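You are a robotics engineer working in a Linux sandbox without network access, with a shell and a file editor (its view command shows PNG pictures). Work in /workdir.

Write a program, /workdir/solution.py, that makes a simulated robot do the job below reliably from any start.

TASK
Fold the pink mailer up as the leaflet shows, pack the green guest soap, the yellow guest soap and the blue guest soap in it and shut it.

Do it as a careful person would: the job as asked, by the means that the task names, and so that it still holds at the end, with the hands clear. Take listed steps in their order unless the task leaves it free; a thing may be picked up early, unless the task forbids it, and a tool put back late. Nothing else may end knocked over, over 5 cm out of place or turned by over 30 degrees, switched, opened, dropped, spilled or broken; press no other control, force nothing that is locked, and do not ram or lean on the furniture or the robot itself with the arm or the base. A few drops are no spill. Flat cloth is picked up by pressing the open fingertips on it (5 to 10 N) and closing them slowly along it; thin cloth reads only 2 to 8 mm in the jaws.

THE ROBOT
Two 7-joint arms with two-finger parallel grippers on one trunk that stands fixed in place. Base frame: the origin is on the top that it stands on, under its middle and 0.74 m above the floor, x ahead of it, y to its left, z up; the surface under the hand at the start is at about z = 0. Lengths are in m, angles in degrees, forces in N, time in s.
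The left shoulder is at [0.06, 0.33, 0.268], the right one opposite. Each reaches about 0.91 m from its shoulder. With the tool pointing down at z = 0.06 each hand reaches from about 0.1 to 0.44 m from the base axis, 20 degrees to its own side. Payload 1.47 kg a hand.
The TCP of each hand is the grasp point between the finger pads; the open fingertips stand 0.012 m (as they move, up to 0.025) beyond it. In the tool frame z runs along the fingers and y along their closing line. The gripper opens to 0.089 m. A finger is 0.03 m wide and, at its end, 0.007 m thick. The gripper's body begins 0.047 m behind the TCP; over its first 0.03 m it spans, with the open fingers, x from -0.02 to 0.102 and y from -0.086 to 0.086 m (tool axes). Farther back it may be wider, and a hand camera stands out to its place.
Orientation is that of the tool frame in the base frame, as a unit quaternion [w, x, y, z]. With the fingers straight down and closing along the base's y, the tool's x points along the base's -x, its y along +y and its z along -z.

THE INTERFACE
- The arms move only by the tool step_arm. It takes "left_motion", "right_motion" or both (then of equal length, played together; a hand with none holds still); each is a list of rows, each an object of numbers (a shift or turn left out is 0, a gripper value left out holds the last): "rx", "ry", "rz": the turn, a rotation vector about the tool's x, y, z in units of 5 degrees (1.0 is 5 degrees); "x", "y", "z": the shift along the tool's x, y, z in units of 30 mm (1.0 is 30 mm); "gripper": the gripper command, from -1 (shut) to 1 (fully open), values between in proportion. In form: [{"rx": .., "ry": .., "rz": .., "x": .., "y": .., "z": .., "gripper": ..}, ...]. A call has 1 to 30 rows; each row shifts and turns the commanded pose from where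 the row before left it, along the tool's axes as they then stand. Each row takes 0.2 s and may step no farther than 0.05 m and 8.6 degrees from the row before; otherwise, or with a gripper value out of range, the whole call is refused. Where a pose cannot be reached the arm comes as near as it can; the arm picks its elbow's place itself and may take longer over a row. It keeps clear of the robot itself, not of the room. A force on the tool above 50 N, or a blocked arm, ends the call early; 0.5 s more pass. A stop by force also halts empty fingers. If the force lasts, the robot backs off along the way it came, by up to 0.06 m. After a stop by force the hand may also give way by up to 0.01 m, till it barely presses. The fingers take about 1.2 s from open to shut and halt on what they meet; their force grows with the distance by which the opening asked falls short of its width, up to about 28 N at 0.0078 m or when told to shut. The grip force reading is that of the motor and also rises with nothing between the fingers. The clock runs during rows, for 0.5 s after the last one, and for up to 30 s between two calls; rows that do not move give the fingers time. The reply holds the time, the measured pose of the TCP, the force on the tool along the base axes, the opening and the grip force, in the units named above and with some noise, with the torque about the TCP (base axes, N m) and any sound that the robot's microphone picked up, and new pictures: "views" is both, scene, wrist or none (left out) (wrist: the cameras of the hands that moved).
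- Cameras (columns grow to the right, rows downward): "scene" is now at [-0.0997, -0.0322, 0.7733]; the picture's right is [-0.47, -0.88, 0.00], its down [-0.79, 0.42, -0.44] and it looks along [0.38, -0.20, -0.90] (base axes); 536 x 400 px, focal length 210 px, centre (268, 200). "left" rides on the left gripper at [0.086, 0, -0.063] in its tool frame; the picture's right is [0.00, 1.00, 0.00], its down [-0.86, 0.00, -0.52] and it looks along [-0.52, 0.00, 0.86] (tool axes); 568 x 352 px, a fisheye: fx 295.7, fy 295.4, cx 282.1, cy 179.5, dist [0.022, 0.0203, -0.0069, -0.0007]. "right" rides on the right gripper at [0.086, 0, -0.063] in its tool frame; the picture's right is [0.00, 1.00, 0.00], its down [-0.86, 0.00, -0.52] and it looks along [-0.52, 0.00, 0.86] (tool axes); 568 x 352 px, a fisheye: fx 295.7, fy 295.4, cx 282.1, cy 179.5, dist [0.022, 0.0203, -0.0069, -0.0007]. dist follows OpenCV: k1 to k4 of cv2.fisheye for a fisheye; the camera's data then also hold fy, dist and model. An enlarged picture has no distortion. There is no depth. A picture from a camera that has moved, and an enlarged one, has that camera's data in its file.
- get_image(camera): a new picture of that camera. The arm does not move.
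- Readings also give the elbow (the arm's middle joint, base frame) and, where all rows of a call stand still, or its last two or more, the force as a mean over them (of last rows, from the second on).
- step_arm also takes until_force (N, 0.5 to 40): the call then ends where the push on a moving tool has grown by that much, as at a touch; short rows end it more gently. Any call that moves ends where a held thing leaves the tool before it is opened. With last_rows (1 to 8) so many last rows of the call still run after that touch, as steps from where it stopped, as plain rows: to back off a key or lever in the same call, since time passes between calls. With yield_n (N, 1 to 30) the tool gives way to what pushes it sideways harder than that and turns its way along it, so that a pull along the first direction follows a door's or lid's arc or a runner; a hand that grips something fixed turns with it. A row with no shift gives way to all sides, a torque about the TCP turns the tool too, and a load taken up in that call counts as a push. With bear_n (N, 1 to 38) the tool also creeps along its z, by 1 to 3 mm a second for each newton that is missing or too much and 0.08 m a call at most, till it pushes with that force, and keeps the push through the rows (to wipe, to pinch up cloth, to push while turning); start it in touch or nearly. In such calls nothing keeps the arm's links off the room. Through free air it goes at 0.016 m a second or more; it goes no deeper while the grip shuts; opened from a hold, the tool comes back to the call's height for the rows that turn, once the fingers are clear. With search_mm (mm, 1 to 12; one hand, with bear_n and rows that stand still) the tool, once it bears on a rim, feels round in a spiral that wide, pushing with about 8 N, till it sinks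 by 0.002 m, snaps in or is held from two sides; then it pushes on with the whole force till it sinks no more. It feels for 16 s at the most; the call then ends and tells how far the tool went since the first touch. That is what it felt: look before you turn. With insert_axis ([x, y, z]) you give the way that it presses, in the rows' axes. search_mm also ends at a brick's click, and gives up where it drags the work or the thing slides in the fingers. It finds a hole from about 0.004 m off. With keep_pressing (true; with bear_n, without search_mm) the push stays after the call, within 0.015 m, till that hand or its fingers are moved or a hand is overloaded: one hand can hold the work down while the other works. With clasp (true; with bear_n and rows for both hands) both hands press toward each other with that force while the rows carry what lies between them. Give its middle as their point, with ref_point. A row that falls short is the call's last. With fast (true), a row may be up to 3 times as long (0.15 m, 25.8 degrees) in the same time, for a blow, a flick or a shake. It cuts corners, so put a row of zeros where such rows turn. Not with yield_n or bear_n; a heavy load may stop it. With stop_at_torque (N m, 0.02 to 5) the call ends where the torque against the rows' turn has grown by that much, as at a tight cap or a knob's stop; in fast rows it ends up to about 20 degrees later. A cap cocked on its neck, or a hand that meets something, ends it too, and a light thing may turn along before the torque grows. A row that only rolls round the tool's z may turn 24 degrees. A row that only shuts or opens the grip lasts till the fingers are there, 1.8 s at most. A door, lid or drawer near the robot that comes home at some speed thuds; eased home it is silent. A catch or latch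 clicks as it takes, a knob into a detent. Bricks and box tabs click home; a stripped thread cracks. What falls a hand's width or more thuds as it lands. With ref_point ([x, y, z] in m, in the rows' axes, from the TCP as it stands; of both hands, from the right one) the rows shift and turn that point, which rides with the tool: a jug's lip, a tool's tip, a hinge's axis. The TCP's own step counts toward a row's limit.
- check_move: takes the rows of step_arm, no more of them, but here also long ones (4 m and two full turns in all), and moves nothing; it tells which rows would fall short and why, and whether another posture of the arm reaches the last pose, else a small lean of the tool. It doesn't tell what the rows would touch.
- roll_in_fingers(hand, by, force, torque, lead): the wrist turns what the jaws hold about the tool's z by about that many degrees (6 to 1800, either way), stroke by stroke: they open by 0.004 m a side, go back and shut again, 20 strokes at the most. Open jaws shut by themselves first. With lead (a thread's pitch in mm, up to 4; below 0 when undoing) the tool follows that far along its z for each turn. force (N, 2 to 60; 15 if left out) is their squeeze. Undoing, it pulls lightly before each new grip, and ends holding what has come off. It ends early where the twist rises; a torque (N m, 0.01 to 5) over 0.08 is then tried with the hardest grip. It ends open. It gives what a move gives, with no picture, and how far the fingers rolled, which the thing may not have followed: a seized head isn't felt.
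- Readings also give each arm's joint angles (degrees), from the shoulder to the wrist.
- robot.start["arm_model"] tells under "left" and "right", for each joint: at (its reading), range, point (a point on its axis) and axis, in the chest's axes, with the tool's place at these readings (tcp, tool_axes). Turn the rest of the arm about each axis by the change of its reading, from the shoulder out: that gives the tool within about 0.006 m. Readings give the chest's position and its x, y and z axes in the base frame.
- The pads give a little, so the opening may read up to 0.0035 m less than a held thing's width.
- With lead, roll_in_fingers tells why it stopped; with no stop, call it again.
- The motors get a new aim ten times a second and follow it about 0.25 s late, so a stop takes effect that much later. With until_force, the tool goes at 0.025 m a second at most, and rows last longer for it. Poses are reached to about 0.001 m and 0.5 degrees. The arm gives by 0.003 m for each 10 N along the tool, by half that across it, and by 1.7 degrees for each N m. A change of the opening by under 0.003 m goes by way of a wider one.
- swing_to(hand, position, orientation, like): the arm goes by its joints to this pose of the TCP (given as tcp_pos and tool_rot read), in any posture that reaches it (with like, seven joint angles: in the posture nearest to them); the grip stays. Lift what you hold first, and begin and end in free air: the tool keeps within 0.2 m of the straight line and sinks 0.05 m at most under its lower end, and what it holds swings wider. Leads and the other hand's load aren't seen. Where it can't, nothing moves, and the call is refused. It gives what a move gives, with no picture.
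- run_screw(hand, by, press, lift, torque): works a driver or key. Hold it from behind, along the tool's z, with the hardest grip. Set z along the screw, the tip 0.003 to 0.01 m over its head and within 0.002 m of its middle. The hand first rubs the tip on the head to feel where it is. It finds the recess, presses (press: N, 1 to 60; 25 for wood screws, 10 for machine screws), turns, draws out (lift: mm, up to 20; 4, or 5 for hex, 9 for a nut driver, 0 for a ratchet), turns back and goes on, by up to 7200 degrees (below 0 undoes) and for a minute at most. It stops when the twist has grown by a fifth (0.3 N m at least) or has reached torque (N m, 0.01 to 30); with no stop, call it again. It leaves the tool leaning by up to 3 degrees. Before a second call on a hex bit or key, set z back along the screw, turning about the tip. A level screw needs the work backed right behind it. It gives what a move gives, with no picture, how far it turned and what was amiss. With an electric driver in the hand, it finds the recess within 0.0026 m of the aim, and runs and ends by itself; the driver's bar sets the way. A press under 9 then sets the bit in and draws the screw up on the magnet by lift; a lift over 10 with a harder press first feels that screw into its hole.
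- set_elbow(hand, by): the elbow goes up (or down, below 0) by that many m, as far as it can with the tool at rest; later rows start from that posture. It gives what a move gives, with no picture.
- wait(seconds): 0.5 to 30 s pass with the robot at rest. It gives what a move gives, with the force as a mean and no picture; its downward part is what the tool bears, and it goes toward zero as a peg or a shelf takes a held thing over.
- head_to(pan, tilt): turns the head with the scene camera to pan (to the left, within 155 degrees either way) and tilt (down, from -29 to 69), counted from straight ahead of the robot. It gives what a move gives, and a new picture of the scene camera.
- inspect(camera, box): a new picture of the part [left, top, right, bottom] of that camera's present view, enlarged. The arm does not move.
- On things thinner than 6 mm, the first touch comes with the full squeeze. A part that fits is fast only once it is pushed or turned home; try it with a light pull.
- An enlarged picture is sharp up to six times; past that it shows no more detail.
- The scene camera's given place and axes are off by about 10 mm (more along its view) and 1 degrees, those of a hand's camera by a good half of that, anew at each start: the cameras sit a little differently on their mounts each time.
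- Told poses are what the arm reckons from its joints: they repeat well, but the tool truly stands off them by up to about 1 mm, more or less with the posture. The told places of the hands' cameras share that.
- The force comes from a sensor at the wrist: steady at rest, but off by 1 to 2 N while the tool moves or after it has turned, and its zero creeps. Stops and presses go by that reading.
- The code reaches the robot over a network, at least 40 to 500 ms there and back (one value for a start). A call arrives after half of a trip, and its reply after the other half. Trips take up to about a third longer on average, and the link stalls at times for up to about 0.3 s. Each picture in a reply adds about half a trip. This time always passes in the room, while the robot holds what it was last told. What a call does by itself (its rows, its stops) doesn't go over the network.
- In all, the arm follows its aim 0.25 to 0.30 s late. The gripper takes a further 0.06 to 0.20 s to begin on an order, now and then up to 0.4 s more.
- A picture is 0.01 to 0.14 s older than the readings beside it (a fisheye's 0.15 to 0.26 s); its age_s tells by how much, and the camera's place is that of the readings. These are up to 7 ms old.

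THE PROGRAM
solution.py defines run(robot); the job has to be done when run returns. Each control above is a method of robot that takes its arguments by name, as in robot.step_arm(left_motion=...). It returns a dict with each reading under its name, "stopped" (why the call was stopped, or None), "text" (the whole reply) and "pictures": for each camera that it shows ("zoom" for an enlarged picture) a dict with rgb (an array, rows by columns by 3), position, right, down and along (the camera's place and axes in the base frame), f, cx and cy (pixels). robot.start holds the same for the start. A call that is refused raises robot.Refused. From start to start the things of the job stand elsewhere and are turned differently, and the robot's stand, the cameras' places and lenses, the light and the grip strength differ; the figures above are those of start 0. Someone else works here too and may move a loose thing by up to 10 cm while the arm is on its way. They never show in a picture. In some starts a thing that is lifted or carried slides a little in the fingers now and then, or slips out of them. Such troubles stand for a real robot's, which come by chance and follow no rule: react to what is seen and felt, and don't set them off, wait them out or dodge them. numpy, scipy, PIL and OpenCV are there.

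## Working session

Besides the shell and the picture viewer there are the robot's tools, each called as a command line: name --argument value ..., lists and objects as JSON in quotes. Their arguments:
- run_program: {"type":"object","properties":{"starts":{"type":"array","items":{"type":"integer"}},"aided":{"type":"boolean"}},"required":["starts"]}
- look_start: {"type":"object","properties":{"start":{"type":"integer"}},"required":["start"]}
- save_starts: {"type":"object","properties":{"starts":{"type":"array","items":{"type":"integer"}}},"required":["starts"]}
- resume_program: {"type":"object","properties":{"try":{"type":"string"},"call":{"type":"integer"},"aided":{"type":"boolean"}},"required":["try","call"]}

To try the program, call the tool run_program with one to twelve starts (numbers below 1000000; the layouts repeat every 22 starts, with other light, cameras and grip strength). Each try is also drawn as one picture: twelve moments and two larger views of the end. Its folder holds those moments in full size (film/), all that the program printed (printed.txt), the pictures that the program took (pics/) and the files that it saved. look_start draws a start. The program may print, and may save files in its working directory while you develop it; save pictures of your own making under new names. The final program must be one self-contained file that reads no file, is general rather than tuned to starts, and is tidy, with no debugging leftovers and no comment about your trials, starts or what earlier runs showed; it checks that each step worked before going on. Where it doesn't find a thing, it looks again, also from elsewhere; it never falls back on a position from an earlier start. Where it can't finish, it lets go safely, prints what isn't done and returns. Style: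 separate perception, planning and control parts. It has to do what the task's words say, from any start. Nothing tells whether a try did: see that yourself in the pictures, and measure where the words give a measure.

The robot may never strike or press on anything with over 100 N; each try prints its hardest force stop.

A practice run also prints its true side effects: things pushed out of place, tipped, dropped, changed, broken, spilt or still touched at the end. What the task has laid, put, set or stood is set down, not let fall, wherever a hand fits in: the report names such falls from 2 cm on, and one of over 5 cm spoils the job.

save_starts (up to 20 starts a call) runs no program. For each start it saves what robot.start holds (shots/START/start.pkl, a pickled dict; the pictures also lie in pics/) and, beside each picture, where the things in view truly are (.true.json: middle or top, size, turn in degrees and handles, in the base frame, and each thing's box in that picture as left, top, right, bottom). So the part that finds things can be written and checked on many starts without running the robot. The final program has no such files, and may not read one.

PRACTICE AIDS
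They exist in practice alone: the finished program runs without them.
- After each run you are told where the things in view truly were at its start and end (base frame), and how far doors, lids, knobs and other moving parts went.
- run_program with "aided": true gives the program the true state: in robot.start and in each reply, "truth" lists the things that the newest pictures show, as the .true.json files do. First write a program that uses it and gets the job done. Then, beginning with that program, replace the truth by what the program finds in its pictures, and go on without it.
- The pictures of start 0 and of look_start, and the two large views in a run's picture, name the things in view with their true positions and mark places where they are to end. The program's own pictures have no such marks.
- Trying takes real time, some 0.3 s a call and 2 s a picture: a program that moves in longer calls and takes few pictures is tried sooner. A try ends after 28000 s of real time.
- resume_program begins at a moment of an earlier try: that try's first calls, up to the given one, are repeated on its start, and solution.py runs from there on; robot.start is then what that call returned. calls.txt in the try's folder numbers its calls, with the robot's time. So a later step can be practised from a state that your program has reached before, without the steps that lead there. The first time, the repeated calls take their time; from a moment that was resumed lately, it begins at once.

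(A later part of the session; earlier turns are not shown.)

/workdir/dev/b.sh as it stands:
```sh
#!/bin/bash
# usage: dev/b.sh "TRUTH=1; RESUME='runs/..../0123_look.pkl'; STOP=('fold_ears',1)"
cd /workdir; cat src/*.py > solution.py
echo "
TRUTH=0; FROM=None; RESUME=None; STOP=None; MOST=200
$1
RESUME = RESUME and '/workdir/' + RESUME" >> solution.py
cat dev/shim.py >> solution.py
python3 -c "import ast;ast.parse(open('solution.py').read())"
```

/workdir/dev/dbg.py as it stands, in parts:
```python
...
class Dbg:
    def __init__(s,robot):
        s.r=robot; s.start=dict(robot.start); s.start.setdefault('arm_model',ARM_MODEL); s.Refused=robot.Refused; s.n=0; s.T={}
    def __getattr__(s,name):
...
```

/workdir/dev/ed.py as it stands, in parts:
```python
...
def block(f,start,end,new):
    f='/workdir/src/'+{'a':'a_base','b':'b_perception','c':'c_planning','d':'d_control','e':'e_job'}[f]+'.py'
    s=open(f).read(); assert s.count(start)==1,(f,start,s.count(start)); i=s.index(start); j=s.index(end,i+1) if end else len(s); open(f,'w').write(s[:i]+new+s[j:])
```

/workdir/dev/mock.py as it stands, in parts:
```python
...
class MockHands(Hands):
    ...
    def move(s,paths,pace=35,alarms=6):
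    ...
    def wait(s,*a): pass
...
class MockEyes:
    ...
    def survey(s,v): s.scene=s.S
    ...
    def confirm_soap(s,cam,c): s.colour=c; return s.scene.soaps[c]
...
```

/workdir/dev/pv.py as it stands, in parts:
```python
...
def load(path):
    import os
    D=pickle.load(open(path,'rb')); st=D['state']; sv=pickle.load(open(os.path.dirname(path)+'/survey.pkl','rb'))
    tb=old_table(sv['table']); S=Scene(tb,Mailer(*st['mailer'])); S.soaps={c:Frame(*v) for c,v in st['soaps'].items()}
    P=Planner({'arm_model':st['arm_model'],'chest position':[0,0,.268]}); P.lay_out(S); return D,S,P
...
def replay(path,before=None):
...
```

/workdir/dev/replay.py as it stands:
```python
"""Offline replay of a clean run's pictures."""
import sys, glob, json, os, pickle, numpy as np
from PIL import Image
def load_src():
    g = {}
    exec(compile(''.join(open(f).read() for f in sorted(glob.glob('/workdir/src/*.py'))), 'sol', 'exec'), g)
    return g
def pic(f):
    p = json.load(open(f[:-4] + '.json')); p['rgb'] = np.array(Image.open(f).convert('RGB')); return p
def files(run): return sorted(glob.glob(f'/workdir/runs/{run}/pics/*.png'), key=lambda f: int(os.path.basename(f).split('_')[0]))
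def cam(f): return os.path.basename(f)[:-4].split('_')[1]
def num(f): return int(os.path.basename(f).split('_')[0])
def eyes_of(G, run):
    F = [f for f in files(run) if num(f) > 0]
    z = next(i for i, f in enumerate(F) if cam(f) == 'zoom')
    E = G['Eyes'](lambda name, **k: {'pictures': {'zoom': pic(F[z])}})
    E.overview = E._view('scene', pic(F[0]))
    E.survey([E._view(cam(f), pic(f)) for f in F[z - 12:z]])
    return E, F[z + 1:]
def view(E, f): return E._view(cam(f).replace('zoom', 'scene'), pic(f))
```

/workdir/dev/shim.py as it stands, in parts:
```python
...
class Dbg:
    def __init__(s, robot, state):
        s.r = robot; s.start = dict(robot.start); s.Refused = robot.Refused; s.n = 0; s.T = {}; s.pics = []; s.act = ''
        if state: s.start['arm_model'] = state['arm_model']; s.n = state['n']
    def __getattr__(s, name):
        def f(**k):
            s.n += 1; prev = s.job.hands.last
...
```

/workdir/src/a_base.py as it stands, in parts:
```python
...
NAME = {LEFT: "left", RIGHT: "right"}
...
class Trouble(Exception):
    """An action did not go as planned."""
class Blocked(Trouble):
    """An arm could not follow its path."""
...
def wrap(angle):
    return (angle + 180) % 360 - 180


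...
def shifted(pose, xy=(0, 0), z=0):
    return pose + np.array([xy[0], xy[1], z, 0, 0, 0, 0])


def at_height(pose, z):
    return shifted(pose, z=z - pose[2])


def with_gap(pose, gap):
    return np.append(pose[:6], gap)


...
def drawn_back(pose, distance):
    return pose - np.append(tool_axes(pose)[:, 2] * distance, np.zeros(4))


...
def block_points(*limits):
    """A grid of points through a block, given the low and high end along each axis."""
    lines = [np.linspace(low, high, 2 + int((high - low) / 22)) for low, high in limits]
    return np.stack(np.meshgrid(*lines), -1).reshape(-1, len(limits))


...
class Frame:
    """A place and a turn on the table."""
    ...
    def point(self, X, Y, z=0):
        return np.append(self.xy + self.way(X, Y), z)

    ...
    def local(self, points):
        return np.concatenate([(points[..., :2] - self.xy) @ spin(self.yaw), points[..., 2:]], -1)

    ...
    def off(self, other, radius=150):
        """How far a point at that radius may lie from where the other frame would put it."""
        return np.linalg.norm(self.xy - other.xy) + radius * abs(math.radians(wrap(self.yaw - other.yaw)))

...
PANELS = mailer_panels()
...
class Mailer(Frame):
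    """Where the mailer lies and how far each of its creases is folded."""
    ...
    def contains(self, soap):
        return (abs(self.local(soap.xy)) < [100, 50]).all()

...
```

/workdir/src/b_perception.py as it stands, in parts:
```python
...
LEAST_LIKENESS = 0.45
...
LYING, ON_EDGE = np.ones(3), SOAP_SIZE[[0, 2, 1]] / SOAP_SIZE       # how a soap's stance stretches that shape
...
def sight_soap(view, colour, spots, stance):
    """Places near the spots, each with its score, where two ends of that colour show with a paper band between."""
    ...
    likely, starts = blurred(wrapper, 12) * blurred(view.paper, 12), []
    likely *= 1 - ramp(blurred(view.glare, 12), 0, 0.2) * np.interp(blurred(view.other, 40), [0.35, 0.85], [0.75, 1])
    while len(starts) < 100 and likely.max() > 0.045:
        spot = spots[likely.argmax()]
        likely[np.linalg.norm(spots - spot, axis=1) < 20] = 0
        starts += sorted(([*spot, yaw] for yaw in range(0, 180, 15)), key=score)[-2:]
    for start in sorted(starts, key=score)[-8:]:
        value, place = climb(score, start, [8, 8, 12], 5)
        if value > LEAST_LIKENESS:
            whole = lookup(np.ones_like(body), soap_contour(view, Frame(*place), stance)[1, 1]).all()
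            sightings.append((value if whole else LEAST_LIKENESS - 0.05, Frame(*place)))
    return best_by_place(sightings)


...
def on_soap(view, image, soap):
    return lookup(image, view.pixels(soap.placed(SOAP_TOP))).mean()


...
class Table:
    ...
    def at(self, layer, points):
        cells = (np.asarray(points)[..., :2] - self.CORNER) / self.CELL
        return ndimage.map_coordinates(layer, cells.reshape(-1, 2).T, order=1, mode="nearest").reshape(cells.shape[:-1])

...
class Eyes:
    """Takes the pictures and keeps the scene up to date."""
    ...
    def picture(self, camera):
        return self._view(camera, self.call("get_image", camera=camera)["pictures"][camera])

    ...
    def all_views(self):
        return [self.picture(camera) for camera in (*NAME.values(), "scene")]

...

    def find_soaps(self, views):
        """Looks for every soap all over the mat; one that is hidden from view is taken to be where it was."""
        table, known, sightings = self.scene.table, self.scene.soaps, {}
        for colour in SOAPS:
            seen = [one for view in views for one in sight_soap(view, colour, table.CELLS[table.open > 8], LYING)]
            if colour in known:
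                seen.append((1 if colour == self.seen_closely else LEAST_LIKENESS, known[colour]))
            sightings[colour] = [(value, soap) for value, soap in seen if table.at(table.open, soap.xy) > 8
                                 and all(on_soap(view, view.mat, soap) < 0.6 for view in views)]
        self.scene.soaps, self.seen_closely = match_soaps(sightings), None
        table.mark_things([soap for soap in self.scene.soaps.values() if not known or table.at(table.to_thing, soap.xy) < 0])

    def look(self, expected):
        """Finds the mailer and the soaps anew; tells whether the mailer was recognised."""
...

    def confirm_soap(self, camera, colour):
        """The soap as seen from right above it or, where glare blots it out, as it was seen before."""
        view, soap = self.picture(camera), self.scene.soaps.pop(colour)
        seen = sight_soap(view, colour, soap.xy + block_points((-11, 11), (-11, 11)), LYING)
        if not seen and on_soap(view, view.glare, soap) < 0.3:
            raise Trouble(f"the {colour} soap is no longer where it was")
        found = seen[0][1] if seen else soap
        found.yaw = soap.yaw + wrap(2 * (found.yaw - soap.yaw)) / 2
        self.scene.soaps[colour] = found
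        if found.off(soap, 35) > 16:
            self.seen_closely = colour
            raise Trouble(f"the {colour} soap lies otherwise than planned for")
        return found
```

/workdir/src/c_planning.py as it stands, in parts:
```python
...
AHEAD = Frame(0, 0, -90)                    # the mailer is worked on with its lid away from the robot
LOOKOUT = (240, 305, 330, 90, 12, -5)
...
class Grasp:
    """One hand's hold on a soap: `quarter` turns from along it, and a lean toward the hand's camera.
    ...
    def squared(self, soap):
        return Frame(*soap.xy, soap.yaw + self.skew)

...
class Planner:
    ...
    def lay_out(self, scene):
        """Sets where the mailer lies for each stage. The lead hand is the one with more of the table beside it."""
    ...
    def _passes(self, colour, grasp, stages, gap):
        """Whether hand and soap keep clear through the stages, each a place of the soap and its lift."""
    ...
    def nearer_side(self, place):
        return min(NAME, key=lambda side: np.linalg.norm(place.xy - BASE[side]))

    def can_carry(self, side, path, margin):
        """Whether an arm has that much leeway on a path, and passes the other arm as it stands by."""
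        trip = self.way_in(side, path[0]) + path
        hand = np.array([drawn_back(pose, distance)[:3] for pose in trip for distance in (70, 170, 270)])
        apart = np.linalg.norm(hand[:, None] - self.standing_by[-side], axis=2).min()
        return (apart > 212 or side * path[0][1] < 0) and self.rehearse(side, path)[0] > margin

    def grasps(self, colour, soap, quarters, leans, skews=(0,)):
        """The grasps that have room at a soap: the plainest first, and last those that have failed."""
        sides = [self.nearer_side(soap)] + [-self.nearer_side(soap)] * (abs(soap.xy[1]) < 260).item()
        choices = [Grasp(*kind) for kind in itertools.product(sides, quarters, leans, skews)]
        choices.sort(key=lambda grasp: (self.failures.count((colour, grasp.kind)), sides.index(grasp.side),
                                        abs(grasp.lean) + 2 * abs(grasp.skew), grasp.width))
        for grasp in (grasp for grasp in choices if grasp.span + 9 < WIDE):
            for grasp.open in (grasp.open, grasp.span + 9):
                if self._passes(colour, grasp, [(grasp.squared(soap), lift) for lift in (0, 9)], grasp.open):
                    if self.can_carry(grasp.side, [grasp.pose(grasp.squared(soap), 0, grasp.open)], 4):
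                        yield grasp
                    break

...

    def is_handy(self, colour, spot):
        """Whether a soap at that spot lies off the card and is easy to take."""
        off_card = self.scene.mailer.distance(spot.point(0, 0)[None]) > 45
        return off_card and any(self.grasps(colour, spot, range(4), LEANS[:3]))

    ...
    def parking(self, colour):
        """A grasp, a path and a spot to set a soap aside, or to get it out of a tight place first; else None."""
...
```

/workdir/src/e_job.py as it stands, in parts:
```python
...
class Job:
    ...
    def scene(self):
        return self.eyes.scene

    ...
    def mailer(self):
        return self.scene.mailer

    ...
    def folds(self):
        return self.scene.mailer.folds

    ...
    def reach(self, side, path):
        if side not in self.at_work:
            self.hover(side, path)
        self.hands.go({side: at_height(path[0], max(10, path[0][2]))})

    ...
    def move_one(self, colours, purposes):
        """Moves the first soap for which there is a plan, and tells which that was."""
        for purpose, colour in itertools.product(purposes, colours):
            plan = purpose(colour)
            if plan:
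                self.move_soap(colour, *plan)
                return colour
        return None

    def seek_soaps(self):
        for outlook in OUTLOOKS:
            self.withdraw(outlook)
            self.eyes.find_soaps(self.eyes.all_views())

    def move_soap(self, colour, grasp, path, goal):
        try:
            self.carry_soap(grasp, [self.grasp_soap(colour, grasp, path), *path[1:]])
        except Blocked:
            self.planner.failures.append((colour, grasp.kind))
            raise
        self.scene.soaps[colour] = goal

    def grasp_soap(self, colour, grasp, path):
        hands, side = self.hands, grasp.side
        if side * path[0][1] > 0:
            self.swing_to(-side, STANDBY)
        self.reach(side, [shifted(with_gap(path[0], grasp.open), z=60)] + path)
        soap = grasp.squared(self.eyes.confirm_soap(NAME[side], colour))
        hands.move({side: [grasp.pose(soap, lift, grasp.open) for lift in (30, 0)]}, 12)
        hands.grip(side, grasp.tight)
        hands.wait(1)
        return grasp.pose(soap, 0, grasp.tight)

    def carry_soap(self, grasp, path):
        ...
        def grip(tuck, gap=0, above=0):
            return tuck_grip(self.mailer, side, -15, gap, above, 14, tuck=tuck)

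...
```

```bash
cd /workdir && python3 - <<'E'
import sys; sys.path.insert(0,'dev'); from ed import *
block('b','    def confirm_soap(self, camera, colour):',None,'''    def confirm_soap(self, camera, colour):
        """The soap and its stance as seen from right above it or, where glare blots it out, as seen before."""
        view, soap = self.picture(camera), self.scene.soaps.pop(colour)
        seen = [(*one, stance) for stance, span in ((LYING, (-11, 11)), (ON_EDGE, (-33, 33)))
                for one in sight_soap(view, colour, soap.xy + block_points(span, span), stance)]
        if not seen and on_soap(view, view.glare, soap) < 0.3:
            raise Trouble(f"the {colour} soap is no longer where it was")
        _, found, stance = max(seen, key=lambda one: one[0], default=(0, soap, LYING))
        found.yaw = soap.yaw + wrap(2 * (found.yaw - soap.yaw)) / 2
        self.scene.soaps[colour] = found
        if found.off(soap, 35) > 16:
            self.seen_closely = colour
            raise Trouble(f"the {colour} soap lies otherwise than planned for")
        return found, stance
''')
sub('c','''    def is_handy(self, colour, spot):''','''    def tipping(self, colour, grasp):
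        """The path on which shut fingers, held as for a grasp, push a soap off its edge onto a free spot."""
        soap, table = self.scene.soaps[colour], self.scene.table
        for way in sorted((1, -1), key=lambda way: -table.at(table.open, soap.point(0, 33 * way))):
            start, end, goal = (Frame(*soap.point(0, Y * way)[:2], soap.yaw) for Y in (-36, 12, 33))
            path = [grasp.pose(place, lift, 0) for place, lift in ((start, 55), (start, 24), (end, 30))]
            if (table.at(table.inset, goal.xy) > 25 and self.can_carry(grasp.side, path, 0)
                    and self._passes(colour, grasp, [(start, 9), (goal, 10)], 0)):
                return path
        raise Blocked(f"there is no room to lay the {colour} soap flat")

    def is_handy(self, colour, spot):''')
sub('c','''        """The grasps that have room at a soap: the plainest first, and last those that have failed."""
        sides = [self.nearer_side(soap)] + [-self.nearer_side(soap)] * (abs(soap.xy[1]) < 260).item()
        choices = [Grasp(*kind) for kind in itertools.product(sides, quarters, leans, skews)]
        choices.sort(key=lambda grasp: (self.failures.count((colour, grasp.kind)), sides.index(grasp.side),
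                                        abs(grasp.lean) + 2 * abs(grasp.skew), grasp.width))
''','''        """The grasps that have room at a soap, the plainest first; one that has failed there gets one more chance, last."""
        sides = [self.nearer_side(soap)] + [-self.nearer_side(soap)] * (abs(soap.xy[1]) < 260).item()
        failed = [kind for place, kind in self.failures if soap.off(place, 0) < 15]
        choices = [Grasp(*kind) for kind in itertools.product(sides, quarters, leans, skews) if failed.count(kind) < 2]
        choices.sort(key=lambda grasp: (grasp.kind in failed, sides.index(grasp.side),
                                        abs(grasp.lean) + 2 * abs(grasp.skew), grasp.width))
''')
sub('e','''                return colour
        return None
''','''                return colour
        self.planner.failures.clear()           # with nothing else left, the grasps that failed may be tried again
        return None
''')
sub('e','self.planner.failures.append((colour, grasp.kind))','self.planner.failures.append((self.scene.soaps[colour], grasp.kind))')
sub('e','''        self.reach(side, [shifted(with_gap(path[0], grasp.open), z=60)] + path)
        soap = grasp.squared(self.eyes.confirm_soap(NAME[side], colour))
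        hands.move({side: [grasp.pose(soap, lift, grasp.open) for lift in (30, 0)]}, 12)
        hands.grip(side, grasp.tight)
        hands.wait(1)
        return grasp.pose(soap, 0, grasp.tight)
''','''        self.reach(side, [at_height(drawn_back(with_gap(path[0], grasp.open), 25), path[0][2] + 60)] + path)
        soap, stance = self.eyes.confirm_soap(NAME[side], colour)
        if stance is ON_EDGE:
            self.lay_flat(colour, grasp)
            raise Trouble(f"the {colour} soap stood on its edge")
        pose = grasp.pose(grasp.squared(soap), 0, grasp.open)
        hands.move({side: [at_height(drawn_back(pose, 15), pose[2] + 30), pose]}, 12)
        hands.grip(side, grasp.tight)
        hands.wait(1)
        return with_gap(pose, grasp.tight)

    def lay_flat(self, colour, grasp):
        path = self.planner.tipping(colour, grasp)
        self.hands.grip(grasp.side, 0)
        self.hands.move({grasp.side: path}, 5)
''')
E
cat /tmp/e2.txt; cat dev/mock.py | head -80
```

```text
exec(open('/workdir/dev/pv.py').read())
for f in sorted(glob.glob('/workdir/src/[de]*.py')): exec(compile(open(f).read(),f,'exec'))
import json
from scipy.spatial.distance import cdist
def truth(n):
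    T={}
    for f in glob.glob('/workdir/shots/%d/pics/*.true.json'%n):
        for t in json.load(open(f))['things']: T[t['name']]=t
    return T
def real_scene(n):
    for f in sorted(glob.glob('/workdir/runs/*/survey.pkl'))[::-1]:
        d=f.rsplit('/',1)[0]
        if int(d.split('start')[1])%22==n and glob.glob(d+'/00[23]?_look.pkl'):
            return load(sorted(glob.glob(d+'/00[23]?_look.pkl'))[0])[1]
    return load_sc(n,'p')[0]
def links(arm,j):
    pts,_,tool=[x[0] for x in arm.forward(j[None])]; tcp=pts[-1]; c=[pts[1],pts[3],pts[5],tcp-tool[:,2]*130]
    return np.vstack([np.linspace(a,b,14) for a,b in zip(c,c[1:])]),tcp,tool
def body(arm,j,gap):
    L,tcp,tool=links(arm,j); hand_points(np.r_[np.zeros(6),gap]); H=HAND_SHAPES[round(gap)]; H=H[H[:,2]>-160]
    return np.vstack([L,tcp+tool[:,2]*finger_reach(gap)+H@tool.T]),np.r_[np.full(14,50),np.full(14,42),np.full(14,38),np.zeros(len(H))]
class MockHands(Hands):
    def __init__(s,P,start):
        s.P=P; s.last=start; s.aim={q:Hands.measured(s,q,WIDE) for q in NAME}; s.J={q:np.array(start[NAME[q]+'_joint angles']) for q in NAME}; s.busy=LEFT; s.notes=[]
    heard=property(lambda s:'click',lambda s,v:None)
    def joints(s,side): return s.J[side]
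    def apart(s):
        (a,ra),(b,rb)=[body(s.P.arms[q],s.J[q],s.aim[q][6]) for q in NAME]; return (cdist(a,b)-ra[:,None]-rb).min()
    def swing(s,side,pose,joints):
        s.aim[side]=pose; d=[]; l=[]; z=[]
        for j in np.linspace(s.J[side],joints,14): s.J[side]=j; d.append(s.apart()); l.append(s.P.leeway(side,j[None])[0])
        s.notes.append(('S'+NAME[side][0],min(d),min(l)))
    def move(s,paths,pace=35,alarms=6):
        rows=s._timed(paths,max(pace,25)); s.busy=min(paths); d=[1e3]; l=[1e3]
        for k in range(len(rows[min(rows)])):
            for q in rows:
                s.aim[q]=rows[q][k]; j,ok=s.P.arms[q].follow(s.J[q][None],rows[q][k]); l.append(s.P.leeway(q,j)[0])
                if not ok[0]: raise Trouble('mock: out of reach')
                s.J[q]=j[0]
            if k%3==0 or k==len(rows[q])-1: d.append(s.apart())
        if s.notes and s.notes[-1][0]=='m': o=s.notes.pop(); d.append(o[1]); l.append(o[2])
        s.notes.append(('m',min(d),min(l)))
    def settle(s,*a): pass
    def wait(s,*a): pass
    def gap(s,side): return 10 if s.aim[side][6]==3 else s.aim[side][6]
    def measured(s,side,gap=None): return s.aim[side]
    def press(s,side,*a): s.move({side:at_height(s.aim[side],2)})
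    def bear(s,side,way,force): s.move({side:at_height(s.aim[side],0)}); return 3
    def pinch(s,side,t): s.grip(side,0)
    def holds(s,*a): return True
    def set_down(s,side,path,width):
        Hands.set_down(s,side,path,width); S=s.P.scene; c=s.eyes.colour; so=S.soaps[c]
        so=Frame(*so.xy,so.yaw+(path[0][3]-so.yaw+45)%90-45); t=Frame(*path[-1][:2],so.yaw+path[-1][3]-path[0][3]); S.soaps[c]=Frame(*t.placed(-so.local(path[0][:2])),t.yaw)
class MockEyes:
    def __init__(s,S): s.S=S; s.scene=None; s.noise=None
    def turn_head(s): pass
    def all_views(s): return []
    def survey(s,v): s.scene=s.S
    def look(s,e):
        if s.noise: e=s.noise(s.scene.mailer,e)
        M=s.scene.mailer
        for c,f in list(s.scene.soaps.items()):
            if is_packed(M,f): s.scene.soaps[c]=Frame(*e.placed(M.local(f.xy)),f.yaw+e.yaw-M.yaw)
        s.scene.mailer=e; return True
    def confirm(s,c): pass
    def confirm_soap(s,cam,c): s.colour=c; return s.scene.soaps[c]
def mock(n,S=None,verbose=1,until=None,hook=None,noise=None):
    start=pickle.load(open(f'/workdir/shots/{n}/start.pkl','rb'))
    class R: pass
    R.start=start; J=Job(R); J.hands=MockHands(J.planner,start); J.eyes=J.hands.eyes=MockEyes(S or real_scene(n)); real=J.attempt; J.acts=[]
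    def attempt(action,*a):
        if action.__name__==until: raise Unfinished('until')
        J.hands.notes=[]; t=time.process_time(); J.eyes.noise=noise if action.__name__=='push' else None; real(action,*a); N=J.hands.notes; M=J.mailer
        J.acts.append((action.__name__,min([x[1] for x in N if x[0]!='m']+[999]),min([x[1] for x in N]+[999]),min([x[2] for x in N]+[999]),time.process_time()-t))
        if hook: hook(J,action.__name__)
        if not N: raise Unfinished("idle "+action.__name__)
        if verbose: print('%-10s (%.0f,%.0f,%.0f) %.0fs'%(action.__name__,*M.xy,wrap(M.yaw),time.process_time()-t),' '.join('%s%.0f'%x[:2]+('/%.0f'%x[2] if x[2]<5 else '') for x in N[-14:]),flush=True)
    J.attempt=attempt; J.end='done'
    try: J.run()
    except Unfinished as e: J.end=str(e)
```

```bash
cd /workdir && sed -i 's/def confirm_soap(s,cam,c): s.colour=c; return s.scene.soaps\[c\]/def confirm_soap(s,cam,c): s.colour=c; return s.scene.soaps[c], LYING/' dev/mock.py && cat > /tmp/r69.py <<'E'
import sys; sys.path.insert(0,'dev')
from replay import *
np.set_printoptions(suppress=True, precision=1, linewidth=200)
G=load_src(); E,F=eyes_of(G,'115_start69')
sv=pickle.load(open('runs/116_start69/survey.pkl','rb'))
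P=G['Planner']({'arm_model':sv['arm_model'],'chest position':[0,0,0.268]}); P.lay_out(E.scene)
for c in ('green','yellow'):
  for k in range(8):
    pl=P.parking(c)
    if not pl: print('none'); break
    g,path,spot=pl; print(c,g.kind,g.open,spot.xy)
    P.failures.append((E.scene.soaps[c],g.kind))
  E.scene.soaps[c]=spot
E
OMP_NUM_THREADS=1 python3 /tmp/r69.py; cat /tmp/e2.txt
```

```text
green (1, 0, 30, 0) 66.0 [ 237.3 -361.3]
green (1, 0, 30, 0) 66.0 [ 237.3 -361.3]
green (1, 0, 38, 0) 54.0 [ 237.3 -361.3]
green (1, 0, 30, 15) 82.58399534018453 [ 237.3 -298.7]
green (1, 0, 38, 15) 82.58399534018453 [ 237.3 -298.7]
green (1, 0, 22, 33) 88.8 [ 229.1 -268.4]
green (1, 0, 30, 33) 88.8 [ 229.1 -268.4]
green (1, 0, 38, 33) 88.8 [ 229.1 -268.4]
yellow (1, 2, 22, 0) 66.0 [ 237.3 -361.3]
yellow (1, 2, 30, 0) 66.0 [ 237.3 -361.3]
yellow (-1, 1, -22, 0) 88.8 [236.8 506.8]
yellow (-1, 3, 22, 0) 88.8 [236.8 506.8]
yellow (-1, 1, -30, 0) 88.8 [220.7 521.5]
yellow (-1, 3, 30, 0) 88.8 [208.5 478.5]
yellow (1, 2, 22, 0) 66.0 [ 237.3 -361.3]
yellow (1, 2, 30, 0) 66.0 [ 237.3 -361.3]
56
edge 10 [(0.54, 'start20 survey', 'g', [200, 478]), (0.48, 'start13 survey', 'y', [382, 220]), (0.46, 'start2 0667', 'y', [-16, -168]), (0.45, 'start6 0717', 'y', [-14, -150]), (0.45, 'start21 0655', 'y', [-13, -148]), (0.45, 'start13 0715', 'y', [-15, -171]), (0.4, 'start15 0115', 'y', [372, 241]), (0.4, 'start15 0030', 'y', [372, 242]), (0.4, 'start13 0093', 'y', [388, 221]), (0.4, 'start13 0076', 'y', [389, 222])]
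lying 0 []
```

```bash
cd /workdir && python3 - <<'E'
import sys; sys.path.insert(0,'dev'); from ed import *
sub('b','        if value > LEAST_LIKENESS:\n','        if value > LEAST_LIKENESS + 0.1 * (stance is ON_EDGE):\n')
sub('b','''    def find_soaps(self, views):
        """Looks for every soap all over the mat; one that is hidden from view is taken to be where it was."""
''','''    def find_soaps(self, views, stance_if_lost=LYING):
        """Looks for every soap all over the mat; one that is hidden from view is taken to be where it was."""
''')
sub('b','''            seen = [one for view in views for one in sight_soap(view, colour, table.CELLS[table.open > 8], LYING)]
''','''            stance = LYING if colour in known else stance_if_lost
            seen = [one for view in views for one in sight_soap(view, colour, table.CELLS[table.open > 8], stance)]
''')
sub('e','''            self.eyes.find_soaps(self.eyes.all_views())
''','''            self.eyes.find_soaps(self.eyes.all_views())
        self.eyes.find_soaps(self.eyes.all_views(), ON_EDGE)
''')
s=open('dev/shim.py').read()
if 'setdefault(\'arm_model\'' not in s:
    s=s.replace("s.n = state['n']\n","s.n = state['n']\n        if 'arm_model' not in s.start: s.start.setdefault('arm_model', pickle.load(open('/workdir/shots/0/start.pkl', 'rb'))['arm_model'])\n")
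    s+='''
def rebuild(J, run, **folds):
    """State for a resume of a clean run, from its survey pictures and a new look."""
    import sys; sys.path.insert(0, '/workdir/dev'); import replay
    Eyes.survey = _survey; E, _ = replay.eyes_of(globals(), run); E.call = J.hands.call; J.eyes = E; J.planner.lay_out(E.scene)
    J.hands.aim = {s: AHEAD.pose(s, *LOOKOUT) for s in NAME}; J.latched = set(NAME); E.scene.soaps = {'green': Frame(900, 900, 0)}
    E.scene.mailer = Mailer(*J.planner.stations['shut'].xy, -90, {k: folds.get(k if isinstance(k, str) else k[0], 90) for k in PANELS})
    E.look(E.scene.mailer); J.filled = [J.mailer.local(s.xy) for s in E.scene.soaps.values() if J.mailer.contains(s)]
'''
    open('dev/shim.py','w').write(s)
E
grep -E "^748 " runs/115_start71/calls.txt; sed -n 872,892p runs/115_start68/calls.txt | tr '\n' ';'
dev/b.sh "MOST=8
def main(J):
    if J.hands.last['t'] < $(grep -E '^748 ' runs/115_start71/calls.txt | awk '{print $2+5}'):
        rebuild(J, '115_start71', lid=0, tuck=0, wing=0); J.pack()
    else:
        rebuild(J, '115_start68', lid=84); J.attempt(J.press_lid, J.planner.lead)
"
```

```text
748 1986.5 s inspect
872 2001.1 s swing_to;873 2001.2 s get_image;874 2001.3 s get_image;875 2001.5 s get_image;876 2002.0 s inspect;877 2008.2 s swing_to;878 2011.2 s step_arm;879 2012.9 s step_arm;880 2013.7 s step_arm;881 2013.8 s get_image;882 2015.3 s step_arm;883 2020.8 s step_arm;884 2023.8 s swing_to;885 2025.6 s step_arm;886 2027.6 s step_arm;887 2030.5 s step_arm;888 2032.9 s step_arm;889 2035.8 s step_arm;890 2039.4 s step_arm;891 2042.9 s swing_to;892 2045.9 s swing_to;
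```

resume_program --try "115_start71" --call 748

```text
start 71: the program ran to its end; ended at 2265 s after 122 calls; force stops 0; side effects: none; picture: runs/119_start71/film.png
truly, at the start (base frame, m): pink mailer middle [0.141, -0.133, 0.002], turned 71.0 degrees; green guest soap middle [0.072, -0.49, 0.01], turned -75.0 degrees; pink mailer inside top [0.137, -0.131, 0.003], turned 71.0 degrees; yellow guest soap middle [0.227, -0.483, 0.01], turned -163.0 degrees; blue guest soap middle [0.11, 0.125, 0.01], turned -66.0 degrees; coffee soap bar middle [-0.128, -0.58, 0.029], turned 88.0 degrees; pink mailer right front ear middle [0.252, -0.041, 0.002], turned to -0.0 degrees (shut 90.0, open 0.0); pink mailer right inner wall middle [0.201, 0.046, 0.002], turned to -0.0 degrees (shut 90.0, open 0.0); pink mailer right wall top middle [0.192, 0.019, 0.002], turned to -0.0 degrees (shut 90.0, open 0.0); pink mailer right outer wall middle [0.182, -0.009, 0.002], turned to -0.0 degrees (shut 90.0, open 0.0); pink mailer front wall middle [0.215, -0.157, 0.002], turned to 0.0 degrees (shut 90.0, open 0.0)
truly, at the end (base frame, m): pink mailer middle [0.283, 0.046, 0.002], turned -106.0 degrees; green guest soap middle [0.299, 0.047, 0.013], turned 164.0 degrees; yellow guest soap middle [0.172, -0.409, 0.023], turned 177.0 degrees; blue guest soap middle [0.239, 0.345, 0.01], turned 5.0 degrees; pink mailer left lid wing middle [0.329, 0.148, 0.087], turned to -10.0 degrees (shut 90.0, open 0.0); pink mailer tuck flap middle [0.241, 0.059, 0.128], turned to -1.3 degrees (shut 90.0, open 0.0); pink mailer left wall top middle [0.311, 0.143, 0.054], turned to 95.0 degrees (shut 90.0, open 0.0); pink mailer right lid wing middle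 [0.267, -0.064, 0.088], turned to -11.6 degrees (shut 90.0, open 0.0); pink mailer lid middle [0.296, 0.042, 0.084], turned to 56.4 degrees (shut 90.0, open 0.0); pink mailer left outer wall middle [0.312, 0.146, 0.028], turned to 89.5 degrees (shut 90.0, open 0.0); pink mailer left inner wall middle [0.31, 0.139, 0.028], turned to 84.2 degrees (shut 90.0, open 0.0); pink mailer right wall top middle [0.254, -0.05, 0.054], turned to 95.0 degrees (shut 90.0, open 0.0); pink mailer right outer wall middle [0.253, -0.053, 0.028], turned to 89.5 degrees (shut 90.0, open 0.0); pink mailer front wall middle [0.233, 0.061, 0.028], turned to 89.5 degrees (shut 90.0, open 0.0); pink mailer right inner wall middle [0.255, -0.046, 0.028], turned to 84.2 degrees (shut 90.0, open 0.0); pink mailer back wall middle [0.333, 0.031, 0.028], turned to 87.0 degrees (shut 90.0, open 0.0)
truly, parts that move: pink mailer right front ear turns from 90 (shut) to 0 (open) degrees: -0 at the start, -27.1 to 169.9 on the way, 89.4 at the end; pink mailer right inner wall turns from 90 (shut) to 0 (open) degrees: -0 at the start, -0 to 109.2 on the way, 84.2 at the end; pink mailer right wall top turns from 90 (shut) to 0 (open) degrees: -0 at the start, -0 to 97.6 on the way, 95 at the end; pink mailer right outer wall turns from 90 (shut) to 0 (open) degrees: -0 at the start, -0.4 to 90.8 on the way, 89.5 at the end; pink mailer front wall turns from 90 (shut) to 0 (open) degrees: 0 at the start, 0 to 145.8 on the way, 89.5 at the end; pink mailer left front ear turns from 90 (shut) to 0 (open) degrees: -0 at the start, -27.1 to 170.7 on the way, 89.4 at the end; pink mailer left outer wall turns from 90 (shut) to 0 (open) degrees: -0 at the start, -0 to 90.8 on the way, 89.5 at the end; pink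 mailer left wall top turns from 90 (shut) to 0 (open) degrees: -0 at the start, -0.4 to 96.6 on the way, 95 at the end
carry: the mailer is no longer where it was
carry: the fingers did not close on the card
carry: the mailer is no longer where it was
carry: the mailer is no longer where it was
carry: the mailer is no longer where it was
carry: the mailer is no longer where it was
carry: the mailer is no longer where it was
Not done, nor anything after it: bringing the mailer to where it can be folded.
```

resume_program --try "115_start68" --call 876

```text
start 68: the program ran to its end; ended at 2069 s after 25 calls; force stops 3, the hardest at 54 N; side effects: none; picture: runs/120_start68/film.png
truly, at the start (base frame, m): pink mailer middle [0.126, -0.131, 0.002], turned -96.0 degrees; green guest soap middle [0.252, 0.125, 0.01], turned -144.0 degrees; pink mailer inside top [0.13, -0.131, 0.003], turned -96.0 degrees; yellow guest soap middle [0.136, 0.158, 0.01], turned -82.0 degrees; blue guest soap middle [0.264, -0.462, 0.01], turned 91.0 degrees; mailer leaflet middle [0.496, -0.241, 0.133], turned -100.0 degrees; pink mailer left lid wing middle [0.292, -0.036, 0.002], turned to 0.0 degrees (shut 90.0, open 0.0); pink mailer tuck flap middle [0.352, -0.154, 0.002], turned to -0.0 degrees (shut 90.0, open 0.0); pink mailer lid middle [0.279, -0.147, 0.002], turned to -0.0 degrees (shut 90.0, open 0.0); pink mailer left back ear middle [0.215, -0.017, 0.002], turned to 0.0 degrees (shut 90.0, open 0.0); pink mailer back wall middle [0.203, -0.139, 0.002], turned to -0.0 degrees (shut 90.0, open 0.0); coffee soap bar middle [0.378, 0.23, 0.029], turned -92.0 degrees; pink mailer left outer wall middle [0.139, -0.002, 0.002], turned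 to -0.0 degrees (shut 90.0, open 0.0); pink mailer right lid wing middle [0.269, -0.257, 0.002], turned to 0.0 degrees (shut 90.0, open 0.0); pink mailer left wall top middle [0.142, 0.028, 0.002], turned to -0.0 degrees (shut 90.0, open 0.0); pink mailer left inner wall middle [0.145, 0.057, 0.002], turned to 0.0 degrees (shut 90.0, open 0.0)
truly, at the end (base frame, m): pink mailer middle [0.294, -0.151, 0.002], turned -89.0 degrees; pink mailer right wall top middle [0.295, -0.251, 0.055], turned to 85.5 degrees (shut 90.0, open 0.0); pink mailer lid middle [0.302, -0.151, 0.052], turned to 99.1 degrees (shut 90.0, open 0.0); pink mailer right lid wing middle [0.303, -0.241, 0.033], turned to 95.7 degrees (shut 90.0, open 0.0); pink mailer right inner wall middle [0.295, -0.247, 0.029], turned to 93.7 degrees (shut 90.0, open 0.0); pink mailer right back ear middle [0.327, -0.251, 0.029], turned to 89.5 degrees (shut 90.0, open 0.0); pink mailer right outer wall middle [0.295, -0.254, 0.028], turned to 89.5 degrees (shut 90.0, open 0.0); mailer leaflet middle [0.496, -0.241, 0.133], turned -100.0 degrees; coffee soap bar middle [0.378, 0.23, 0.029], turned -92.0 degrees; pink mailer back wall middle [0.349, -0.15, 0.028], turned to 83.3 degrees (shut 90.0, open 0.0); pink mailer tuck flap middle [0.249, -0.151, 0.027], turned to 79.4 degrees (shut 90.0, open 0.0); pink mailer front wall middle [0.243, -0.152, 0.028], turned to 91.4 degrees (shut 90.0, open 0.0); pink mailer left wall top middle [0.293, -0.051, 0.055], turned to 86.2 degrees (shut 90.0, open 0.0); pink mailer left lid wing middle [0.301, -0.06, 0.033], turned to 93.7 degrees (shut 90.0, open 0.0); pink mailer left inner wall middle [0.293, -0.055, 0.029], turned to 93.0 degrees (shut 90.0, open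 0.0); pink mailer left outer wall middle [0.293, -0.047, 0.028], turned to 89.5 degrees (shut 90.0, open 0.0)
truly, parts that move: pink mailer left lid wing turns from 90 (shut) to 0 (open) degrees: 0 at the start, 0 to 162.2 on the way, 93.7 at the end; pink mailer tuck flap turns from 90 (shut) to 0 (open) degrees: -0 at the start, -0.3 to 115.6 on the way, 79.4 at the end; pink mailer lid turns from 90 (shut) to 0 (open) degrees: -0 at the start, -0 to 99.5 on the way, 99.1 at the end; pink mailer left back ear turns from 90 (shut) to 0 (open) degrees: 0 at the start, -27.6 to 166.3 on the way, 90 at the end; pink mailer back wall turns from 90 (shut) to 0 (open) degrees: -0 at the start, -0 to 147.4 on the way, 83.3 at the end; pink mailer left outer wall turns from 90 (shut) to 0 (open) degrees: -0 at the start, -0 to 90.5 on the way, 89.5 at the end; pink mailer right lid wing turns from 90 (shut) to 0 (open) degrees: 0 at the start, 0 to 163.8 on the way, 95.7 at the end; pink mailer left wall top turns from 90 (shut) to 0 (open) degrees: -0 at the start, -0.3 to 90.4 on the way, 86.2 at the end
press lid: stopped in row 8 (right hand): the force on the tool passed its limit at 54 N (the readings are from after the stop); the commanded pose is now the measured one
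The mailer is folded, packed and shut.
```

```bash
cd /workdir; grep -v '^  #' runs/119_start71/log.txt | cut -c1-260 | head -12; cat runs/120_start68/log.txt | cut -c1-250
```

```text
LOOK #4 (256,-130,-90.0) B=90 F=90 B=90 lFE=90 lBE=90 lO=90 lT=90 lI=90 rFE=90 rBE=90 rO=90 rT=90 rI=90 4.9s {'g': [267, 56, 180], 'y': [168, -420, -15], 'b': [239, 345, 185]}
ACT #4 carry [[249.0, -90.0]]
TROUBLE the mailer is no longer where it was [('carry', 1884), ('land', 1810), ('f', 2247), ('confirm', 814)]
LOOK #17 (256,-130,-90.0) B=90 F=90 B=90 lFE=90 lBE=90 lO=90 lT=90 lI=90 rFE=90 rBE=90 rO=90 rT=90 rI=90 5.1s {'g': [268, 56, 180], 'y': [168, -420, 165], 'b': [238, 345, 5]}
LOOK #21 (256,-130,-90.0) B=90 F=90 B=90 lFE=90 lBE=90 lO=90 lT=90 lI=90 rFE=90 rBE=90 rO=90 rT=90 rI=90 5.3s {'g': [268, 56, -1], 'y': [168, -420, 165], 'b': [238, 345, 5]}
LOOK #27 (383,83,-66.6) B=89 F=90 B=91 L=8 lFE=90 lBE=90 lO=90 lT=90 lI=90 rFE=90 rBE=90 rO=90 rT=90 rI=90 4.3s {'g': [263, 59, 180], 'y': [170, -416, -8], 'b': [240, 346, 5]}
ACT #27 carry [[249.0, -90.0]]
TROUBLE the fingers did not close on the card [('carry', 1886), ('pinch', 1640)]
LOOK #48 (383,83,-66.6) B=89 F=90 B=91 L=8 lFE=90 lBE=90 lO=90 lT=90 lI=90 rFE=90 rBE=90 rO=90 rT=90 rI=90 4.5s {'g': [263, 59, 180], 'y': [168, -418, 160], 'b': [238, 346, 5]}
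LOOK #52 (372,30,-94.4) B=89 F=90 B=91 L=-24 lFE=90 lBE=28 lO=90 lT=90 lI=90 rFE=90 rBE=90 rO=90 rT=90 rI=90 3.6s {'g': [263, 59, 180], 'y': [168, -418, -20], 'b': [238, 345, 6]}
ACT #52 carry [[249.0, -90.0]]
TROUBLE the mailer is no longer where it was [('carry', 1884), ('land', 1810), ('f', 2247), ('confirm', 814)]
LOOK #4 (309,-148,-91.0) B=89 F=91 B=4 L=129 T=90 lFE=90 lBE=90 lW=90 lO=91 lT=90 lI=90 rFE=90 rBE=125 rW=90 rO=90 rT=90 rI=90 3.8s {}
ACT #4 press_lid [1]
  #5 swing t2022 l[-429.8,19.4,249.9] F[1,-1,-1] g0.0 r[92.3,-2.3,329.7] F[0,3,4] g0.0 
  #6 step_ t2025 l[-111.5,-3.6,250.0] F[2,-2,-1] g0.0 r[92.3,-2.3,329.7] F[0,3,4] g0.0 
  #7 step_ t2027 l[-111.5,-3.6,108.3] F[1,-1,-1] g0.0 r[92.3,-2.2,329.7] F[0,3,4] g0.0 
  #9 step_ t2028 l[-111.2,-2.9,63.4] F[2,-2,0] g0.0 r[92.3,-2.2,329.7] F[0,3,4] g0.0 
  #10 step_ t2034 l[-108.5,-2.3,51.7] F[-7,-8,28] g0.0 r[92.3,-2.2,329.8] F[0,3,4] g0.0 
  #11 swing t2037 l[-108.1,-1.9,51.7] F[-6,-7,27] g0.0 r[132.8,29.3,250.0] F[0,0,2] g0.0 
  #12 step_ t2039 l[-107.7,-1.5,51.7] F[-5,-7,26] g0.0 r[-24.9,-60.7,249.7] F[0,0,1] g0.0 
  #13 step_ t2041 l[-107.6,-1.3,51.7] F[-4,-6,25] g0.0 r[-24.9,-61.0,55.6] F[0,0,0] g0.0 
  #14 step_ t2043 l[-108.3,0.3,52.2] F[0,-3,3] g0.0 r[-26.0,-44.2,51.8] F[1,-2,4] g0.0 stopped in row 8 (right hand): the force on the tool passed its limit at 54 N (the readings are from after the stop); the commanded pose is now the measured one
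TROUBLE stopped in row 8 (right hand): the force on the tool passed its limit at 54 N (the readings are from after the stop); the commanded pose is now the measured one [('press_lid', 2146), ('move', 1585)]
  #15 step_ t2046 l[-108.1,0.8,52.2] F[0,-2,3] g0.0 r[-25.6,-44.3,248.6] F[0,0,0] g0.0 
  #16 step_ t2048 l[-108.2,0.8,52.2] F[1,-2,3] g0.0 r[134.1,30.1,248.3] F[0,0,2] g0.0 
  #17 step_ t2051 l[-109.1,0.8,249.0] F[2,-1,0] g0.0 r[133.1,30.0,248.5] F[0,1,2] g0.0 
  #18 step_ t2055 l[-430.6,19.1,248.7] F[1,-1,-1] g0.0 r[133.1,30.0,248.5] F[0,0,1] g0.0 
  #19 swing t2058 l[-388.2,-10.5,329.9] F[1,-1,-1] g0.0 r[133.1,30.0,248.5] F[0,0,1] g0.0 
  #20 swing t2062 l[-388.2,-10.5,329.8] F[2,-1,0] g0.0 r[92.7,-2.2,329.3] F[0,3,4] g0.0 
LOOK #24 (317,-150,-89.3) B=89 F=92 L=135 T=46 lFE=90 lBE=90 lW=72 lO=92 lT=90 lI=90 rFE=90 rBE=125 rW=90 rO=90 rT=90 rI=90 3.8s {}
```

```bash
cd /workdir && dev/b.sh "MOST=8
def main(J):
    if J.hands.last['t'] < 1991.5:
        rebuild(J, '115_start71', bottom=0, lid=0, tuck=0, wing=0); J.attempt(J.pack_one, ['yellow']); J.attempt(J.pack_one, ['yellow'])
    else:
        rebuild(J, '115_start68', bottom=0, lid=84); J.attempt(J.press_lid, J.planner.lead)
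"
```

```text
(no output)
```

resume_program --try "115_start71" --call 748

```text
start 71: the program ran to its end; ended at 2071 s after 32 calls; force stops 0; side effects: none; picture: runs/121_start71/film.png
truly, at the start (base frame, m): pink mailer middle [0.141, -0.133, 0.002], turned 71.0 degrees; green guest soap middle [0.072, -0.49, 0.01], turned -75.0 degrees; pink mailer inside top [0.137, -0.131, 0.003], turned 71.0 degrees; yellow guest soap middle [0.227, -0.483, 0.01], turned -163.0 degrees; blue guest soap middle [0.11, 0.125, 0.01], turned -66.0 degrees; coffee soap bar middle [-0.128, -0.58, 0.029], turned 88.0 degrees; pink mailer right front ear middle [0.252, -0.041, 0.002], turned to -0.0 degrees (shut 90.0, open 0.0); pink mailer right inner wall middle [0.201, 0.046, 0.002], turned to -0.0 degrees (shut 90.0, open 0.0); pink mailer right wall top middle [0.192, 0.019, 0.002], turned to -0.0 degrees (shut 90.0, open 0.0); pink mailer right outer wall middle [0.182, -0.009, 0.002], turned to -0.0 degrees (shut 90.0, open 0.0); pink mailer front wall middle [0.215, -0.157, 0.002], turned to 0.0 degrees (shut 90.0, open 0.0)
truly, at the end (base frame, m): pink mailer middle [0.255, 0.055, 0.002], turned -90.0 degrees; green guest soap middle [0.263, 0.056, 0.013], turned 180.0 degrees; pink mailer inside top [0.259, 0.055, 0.003], turned -90.0 degrees; yellow guest soap middle [0.169, -0.445, 0.01], turned 175.0 degrees; blue guest soap middle [0.239, 0.345, 0.01], turned 5.0 degrees; pink mailer tuck flap middle [0.306, 0.055, 0.177], turned to 0.4 degrees (shut 90.0, open 0.0); pink mailer left lid wing middle [0.309, 0.166, 0.105], turned to 0.2 degrees (shut 90.0, open 0.0); pink mailer right lid wing middle [0.308, -0.056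, 0.105], turned to 0.0 degrees (shut 90.0, open 0.0); pink mailer lid middle [0.308, 0.055, 0.104], turned to 6.1 degrees (shut 90.0, open 0.0); pink mailer left wall top middle [0.255, 0.155, 0.055], turned to 86.1 degrees (shut 90.0, open 0.0); pink mailer left outer wall middle [0.255, 0.159, 0.028], turned to 89.4 degrees (shut 90.0, open 0.0); pink mailer left inner wall middle [0.255, 0.152, 0.029], turned to 93.1 degrees (shut 90.0, open 0.0); pink mailer right wall top middle [0.255, -0.045, 0.055], turned to 86.3 degrees (shut 90.0, open 0.0); pink mailer back wall middle [0.308, 0.055, 0.028], turned to 85.9 degrees (shut 90.0, open 0.0); pink mailer right outer wall middle [0.255, -0.048, 0.028], turned to 89.5 degrees (shut 90.0, open 0.0); pink mailer right inner wall middle [0.255, -0.041, 0.029], turned to 92.9 degrees (shut 90.0, open 0.0)
truly, parts that move: pink mailer right front ear turns from 90 (shut) to 0 (open) degrees: -0 at the start, -0 to -0 on the way, -0 at the end; pink mailer right inner wall turns from 90 (shut) to 0 (open) degrees: -0 at the start, -0 to 92.9 on the way, 92.9 at the end; pink mailer right wall top turns from 90 (shut) to 0 (open) degrees: -0 at the start, -0 to 86.3 on the way, 86.3 at the end; pink mailer right outer wall turns from 90 (shut) to 0 (open) degrees: -0 at the start, -0 to 89.5 on the way, 89.5 at the end; pink mailer front wall turns from 90 (shut) to 0 (open) degrees: 0 at the start, 0 to 89.5 on the way, 89.5 at the end; pink mailer tuck flap turns from 90 (shut) to 0 (open) degrees: 0.4 at the start, 0.4 to 0.4 on the way, 0.4 at the end; pink mailer left lid wing turns from 90 (shut) to 0 (open) degrees: 0.2 at the start, 0.2 to 0.2 on the way, 0.2 at the end; pink mailer right lid wing turns from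 90 (shut) to 0 (open) degrees: 0 at the start, 0 to 0 on the way, 0 at the end
pack one: the yellow soap lies otherwise than planned for
pack one: the yellow soap stood on its edge
The mailer is folded, packed and shut.
```

resume_program --try "115_start68" --call 876 --aided true

```text
start 68: the program ran to its end; ended at 2069 s after 25 calls; force stops 0; side effects: none; picture: runs/122_start68/film.png
truly, at the start (base frame, m): pink mailer middle [0.126, -0.131, 0.002], turned -96.0 degrees; green guest soap middle [0.252, 0.125, 0.01], turned -144.0 degrees; pink mailer inside top [0.13, -0.131, 0.003], turned -96.0 degrees; yellow guest soap middle [0.136, 0.158, 0.01], turned -82.0 degrees; blue guest soap middle [0.264, -0.462, 0.01], turned 91.0 degrees; mailer leaflet middle [0.496, -0.241, 0.133], turned -100.0 degrees; pink mailer left lid wing middle [0.292, -0.036, 0.002], turned to 0.0 degrees (shut 90.0, open 0.0); pink mailer tuck flap middle [0.352, -0.154, 0.002], turned to -0.0 degrees (shut 90.0, open 0.0); pink mailer lid middle [0.279, -0.147, 0.002], turned to -0.0 degrees (shut 90.0, open 0.0); pink mailer left back ear middle [0.215, -0.017, 0.002], turned to 0.0 degrees (shut 90.0, open 0.0); pink mailer back wall middle [0.203, -0.139, 0.002], turned to -0.0 degrees (shut 90.0, open 0.0); coffee soap bar middle [0.378, 0.23, 0.029], turned -92.0 degrees; pink mailer left outer wall middle [0.139, -0.002, 0.002], turned to -0.0 degrees (shut 90.0, open 0.0); pink mailer right lid wing middle [0.269, -0.257, 0.002], turned to 0.0 degrees (shut 90.0, open 0.0); pink mailer left wall top middle [0.142, 0.028, 0.002], turned to -0.0 degrees (shut 90.0, open 0.0); pink mailer left inner wall middle [0.145, 0.057, 0.002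], turned to 0.0 degrees (shut 90.0, open 0.0)
truly, at the end (base frame, m): pink mailer middle [0.289, -0.152, 0.002], turned -91.0 degrees; pink mailer right wall top middle [0.286, -0.252, 0.055], turned to 85.5 degrees (shut 90.0, open 0.0); pink mailer lid middle [0.29, -0.152, 0.053], turned to 92.0 degrees (shut 90.0, open 0.0); pink mailer right lid wing middle [0.288, -0.242, 0.034], turned to 95.7 degrees (shut 90.0, open 0.0); pink mailer right inner wall middle [0.286, -0.248, 0.029], turned to 93.7 degrees (shut 90.0, open 0.0); pink mailer right outer wall middle [0.286, -0.255, 0.028], turned to 89.5 degrees (shut 90.0, open 0.0); mailer leaflet middle [0.496, -0.241, 0.133], turned -100.0 degrees; coffee soap bar middle [0.378, 0.23, 0.029], turned -92.0 degrees; pink mailer back wall middle [0.34, -0.153, 0.028], turned to 90.3 degrees (shut 90.0, open 0.0); pink mailer tuck flap middle [0.24, -0.15, 0.027], turned to 87.4 degrees (shut 90.0, open 0.0); pink mailer front wall middle [0.237, -0.15, 0.028], turned to 88.9 degrees (shut 90.0, open 0.0); pink mailer left wall top middle [0.291, -0.052, 0.055], turned to 86.9 degrees (shut 90.0, open 0.0); pink mailer left lid wing middle [0.293, -0.061, 0.033], turned to 93.7 degrees (shut 90.0, open 0.0); pink mailer left inner wall middle [0.291, -0.055, 0.029], turned to 92.3 degrees (shut 90.0, open 0.0); pink mailer left outer wall middle [0.292, -0.048, 0.028], turned to 89.5 degrees (shut 90.0, open 0.0); pink mailer left front ear middle [0.262, -0.051, 0.027], turned to 89.7 degrees (shut 90.0, open 0.0)
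truly, parts that move: pink mailer left lid wing turns from 90 (shut) to 0 (open) degrees: 0 at the start, 0 to 93.7 on the way, 93.7 at the end; pink mailer tuck flap turns from 90 (shut) to 0 (open) degrees: -0 at the start, -0 to 87.4 on the way, 87.4 at the end; pink mailer lid turns from 90 (shut) to 0 (open) degrees: -0 at the start, -0 to 92.3 on the way, 92 at the end; pink mailer left back ear turns from 90 (shut) to 0 (open) degrees: 0 at the start, 0 to 0 on the way, 0 at the end; pink mailer back wall turns from 90 (shut) to 0 (open) degrees: -0 at the start, -0 to 90.3 on the way, 90.3 at the end; pink mailer left outer wall turns from 90 (shut) to 0 (open) degrees: -0 at the start, -0 to 90.5 on the way, 89.5 at the end; pink mailer right lid wing turns from 90 (shut) to 0 (open) degrees: 0 at the start, 0 to 95.7 on the way, 95.7 at the end; pink mailer left wall top turns from 90 (shut) to 0 (open) degrees: -0 at the start, -0 to 86.9 on the way, 86.9 at the end
The mailer is folded, packed and shut.
```

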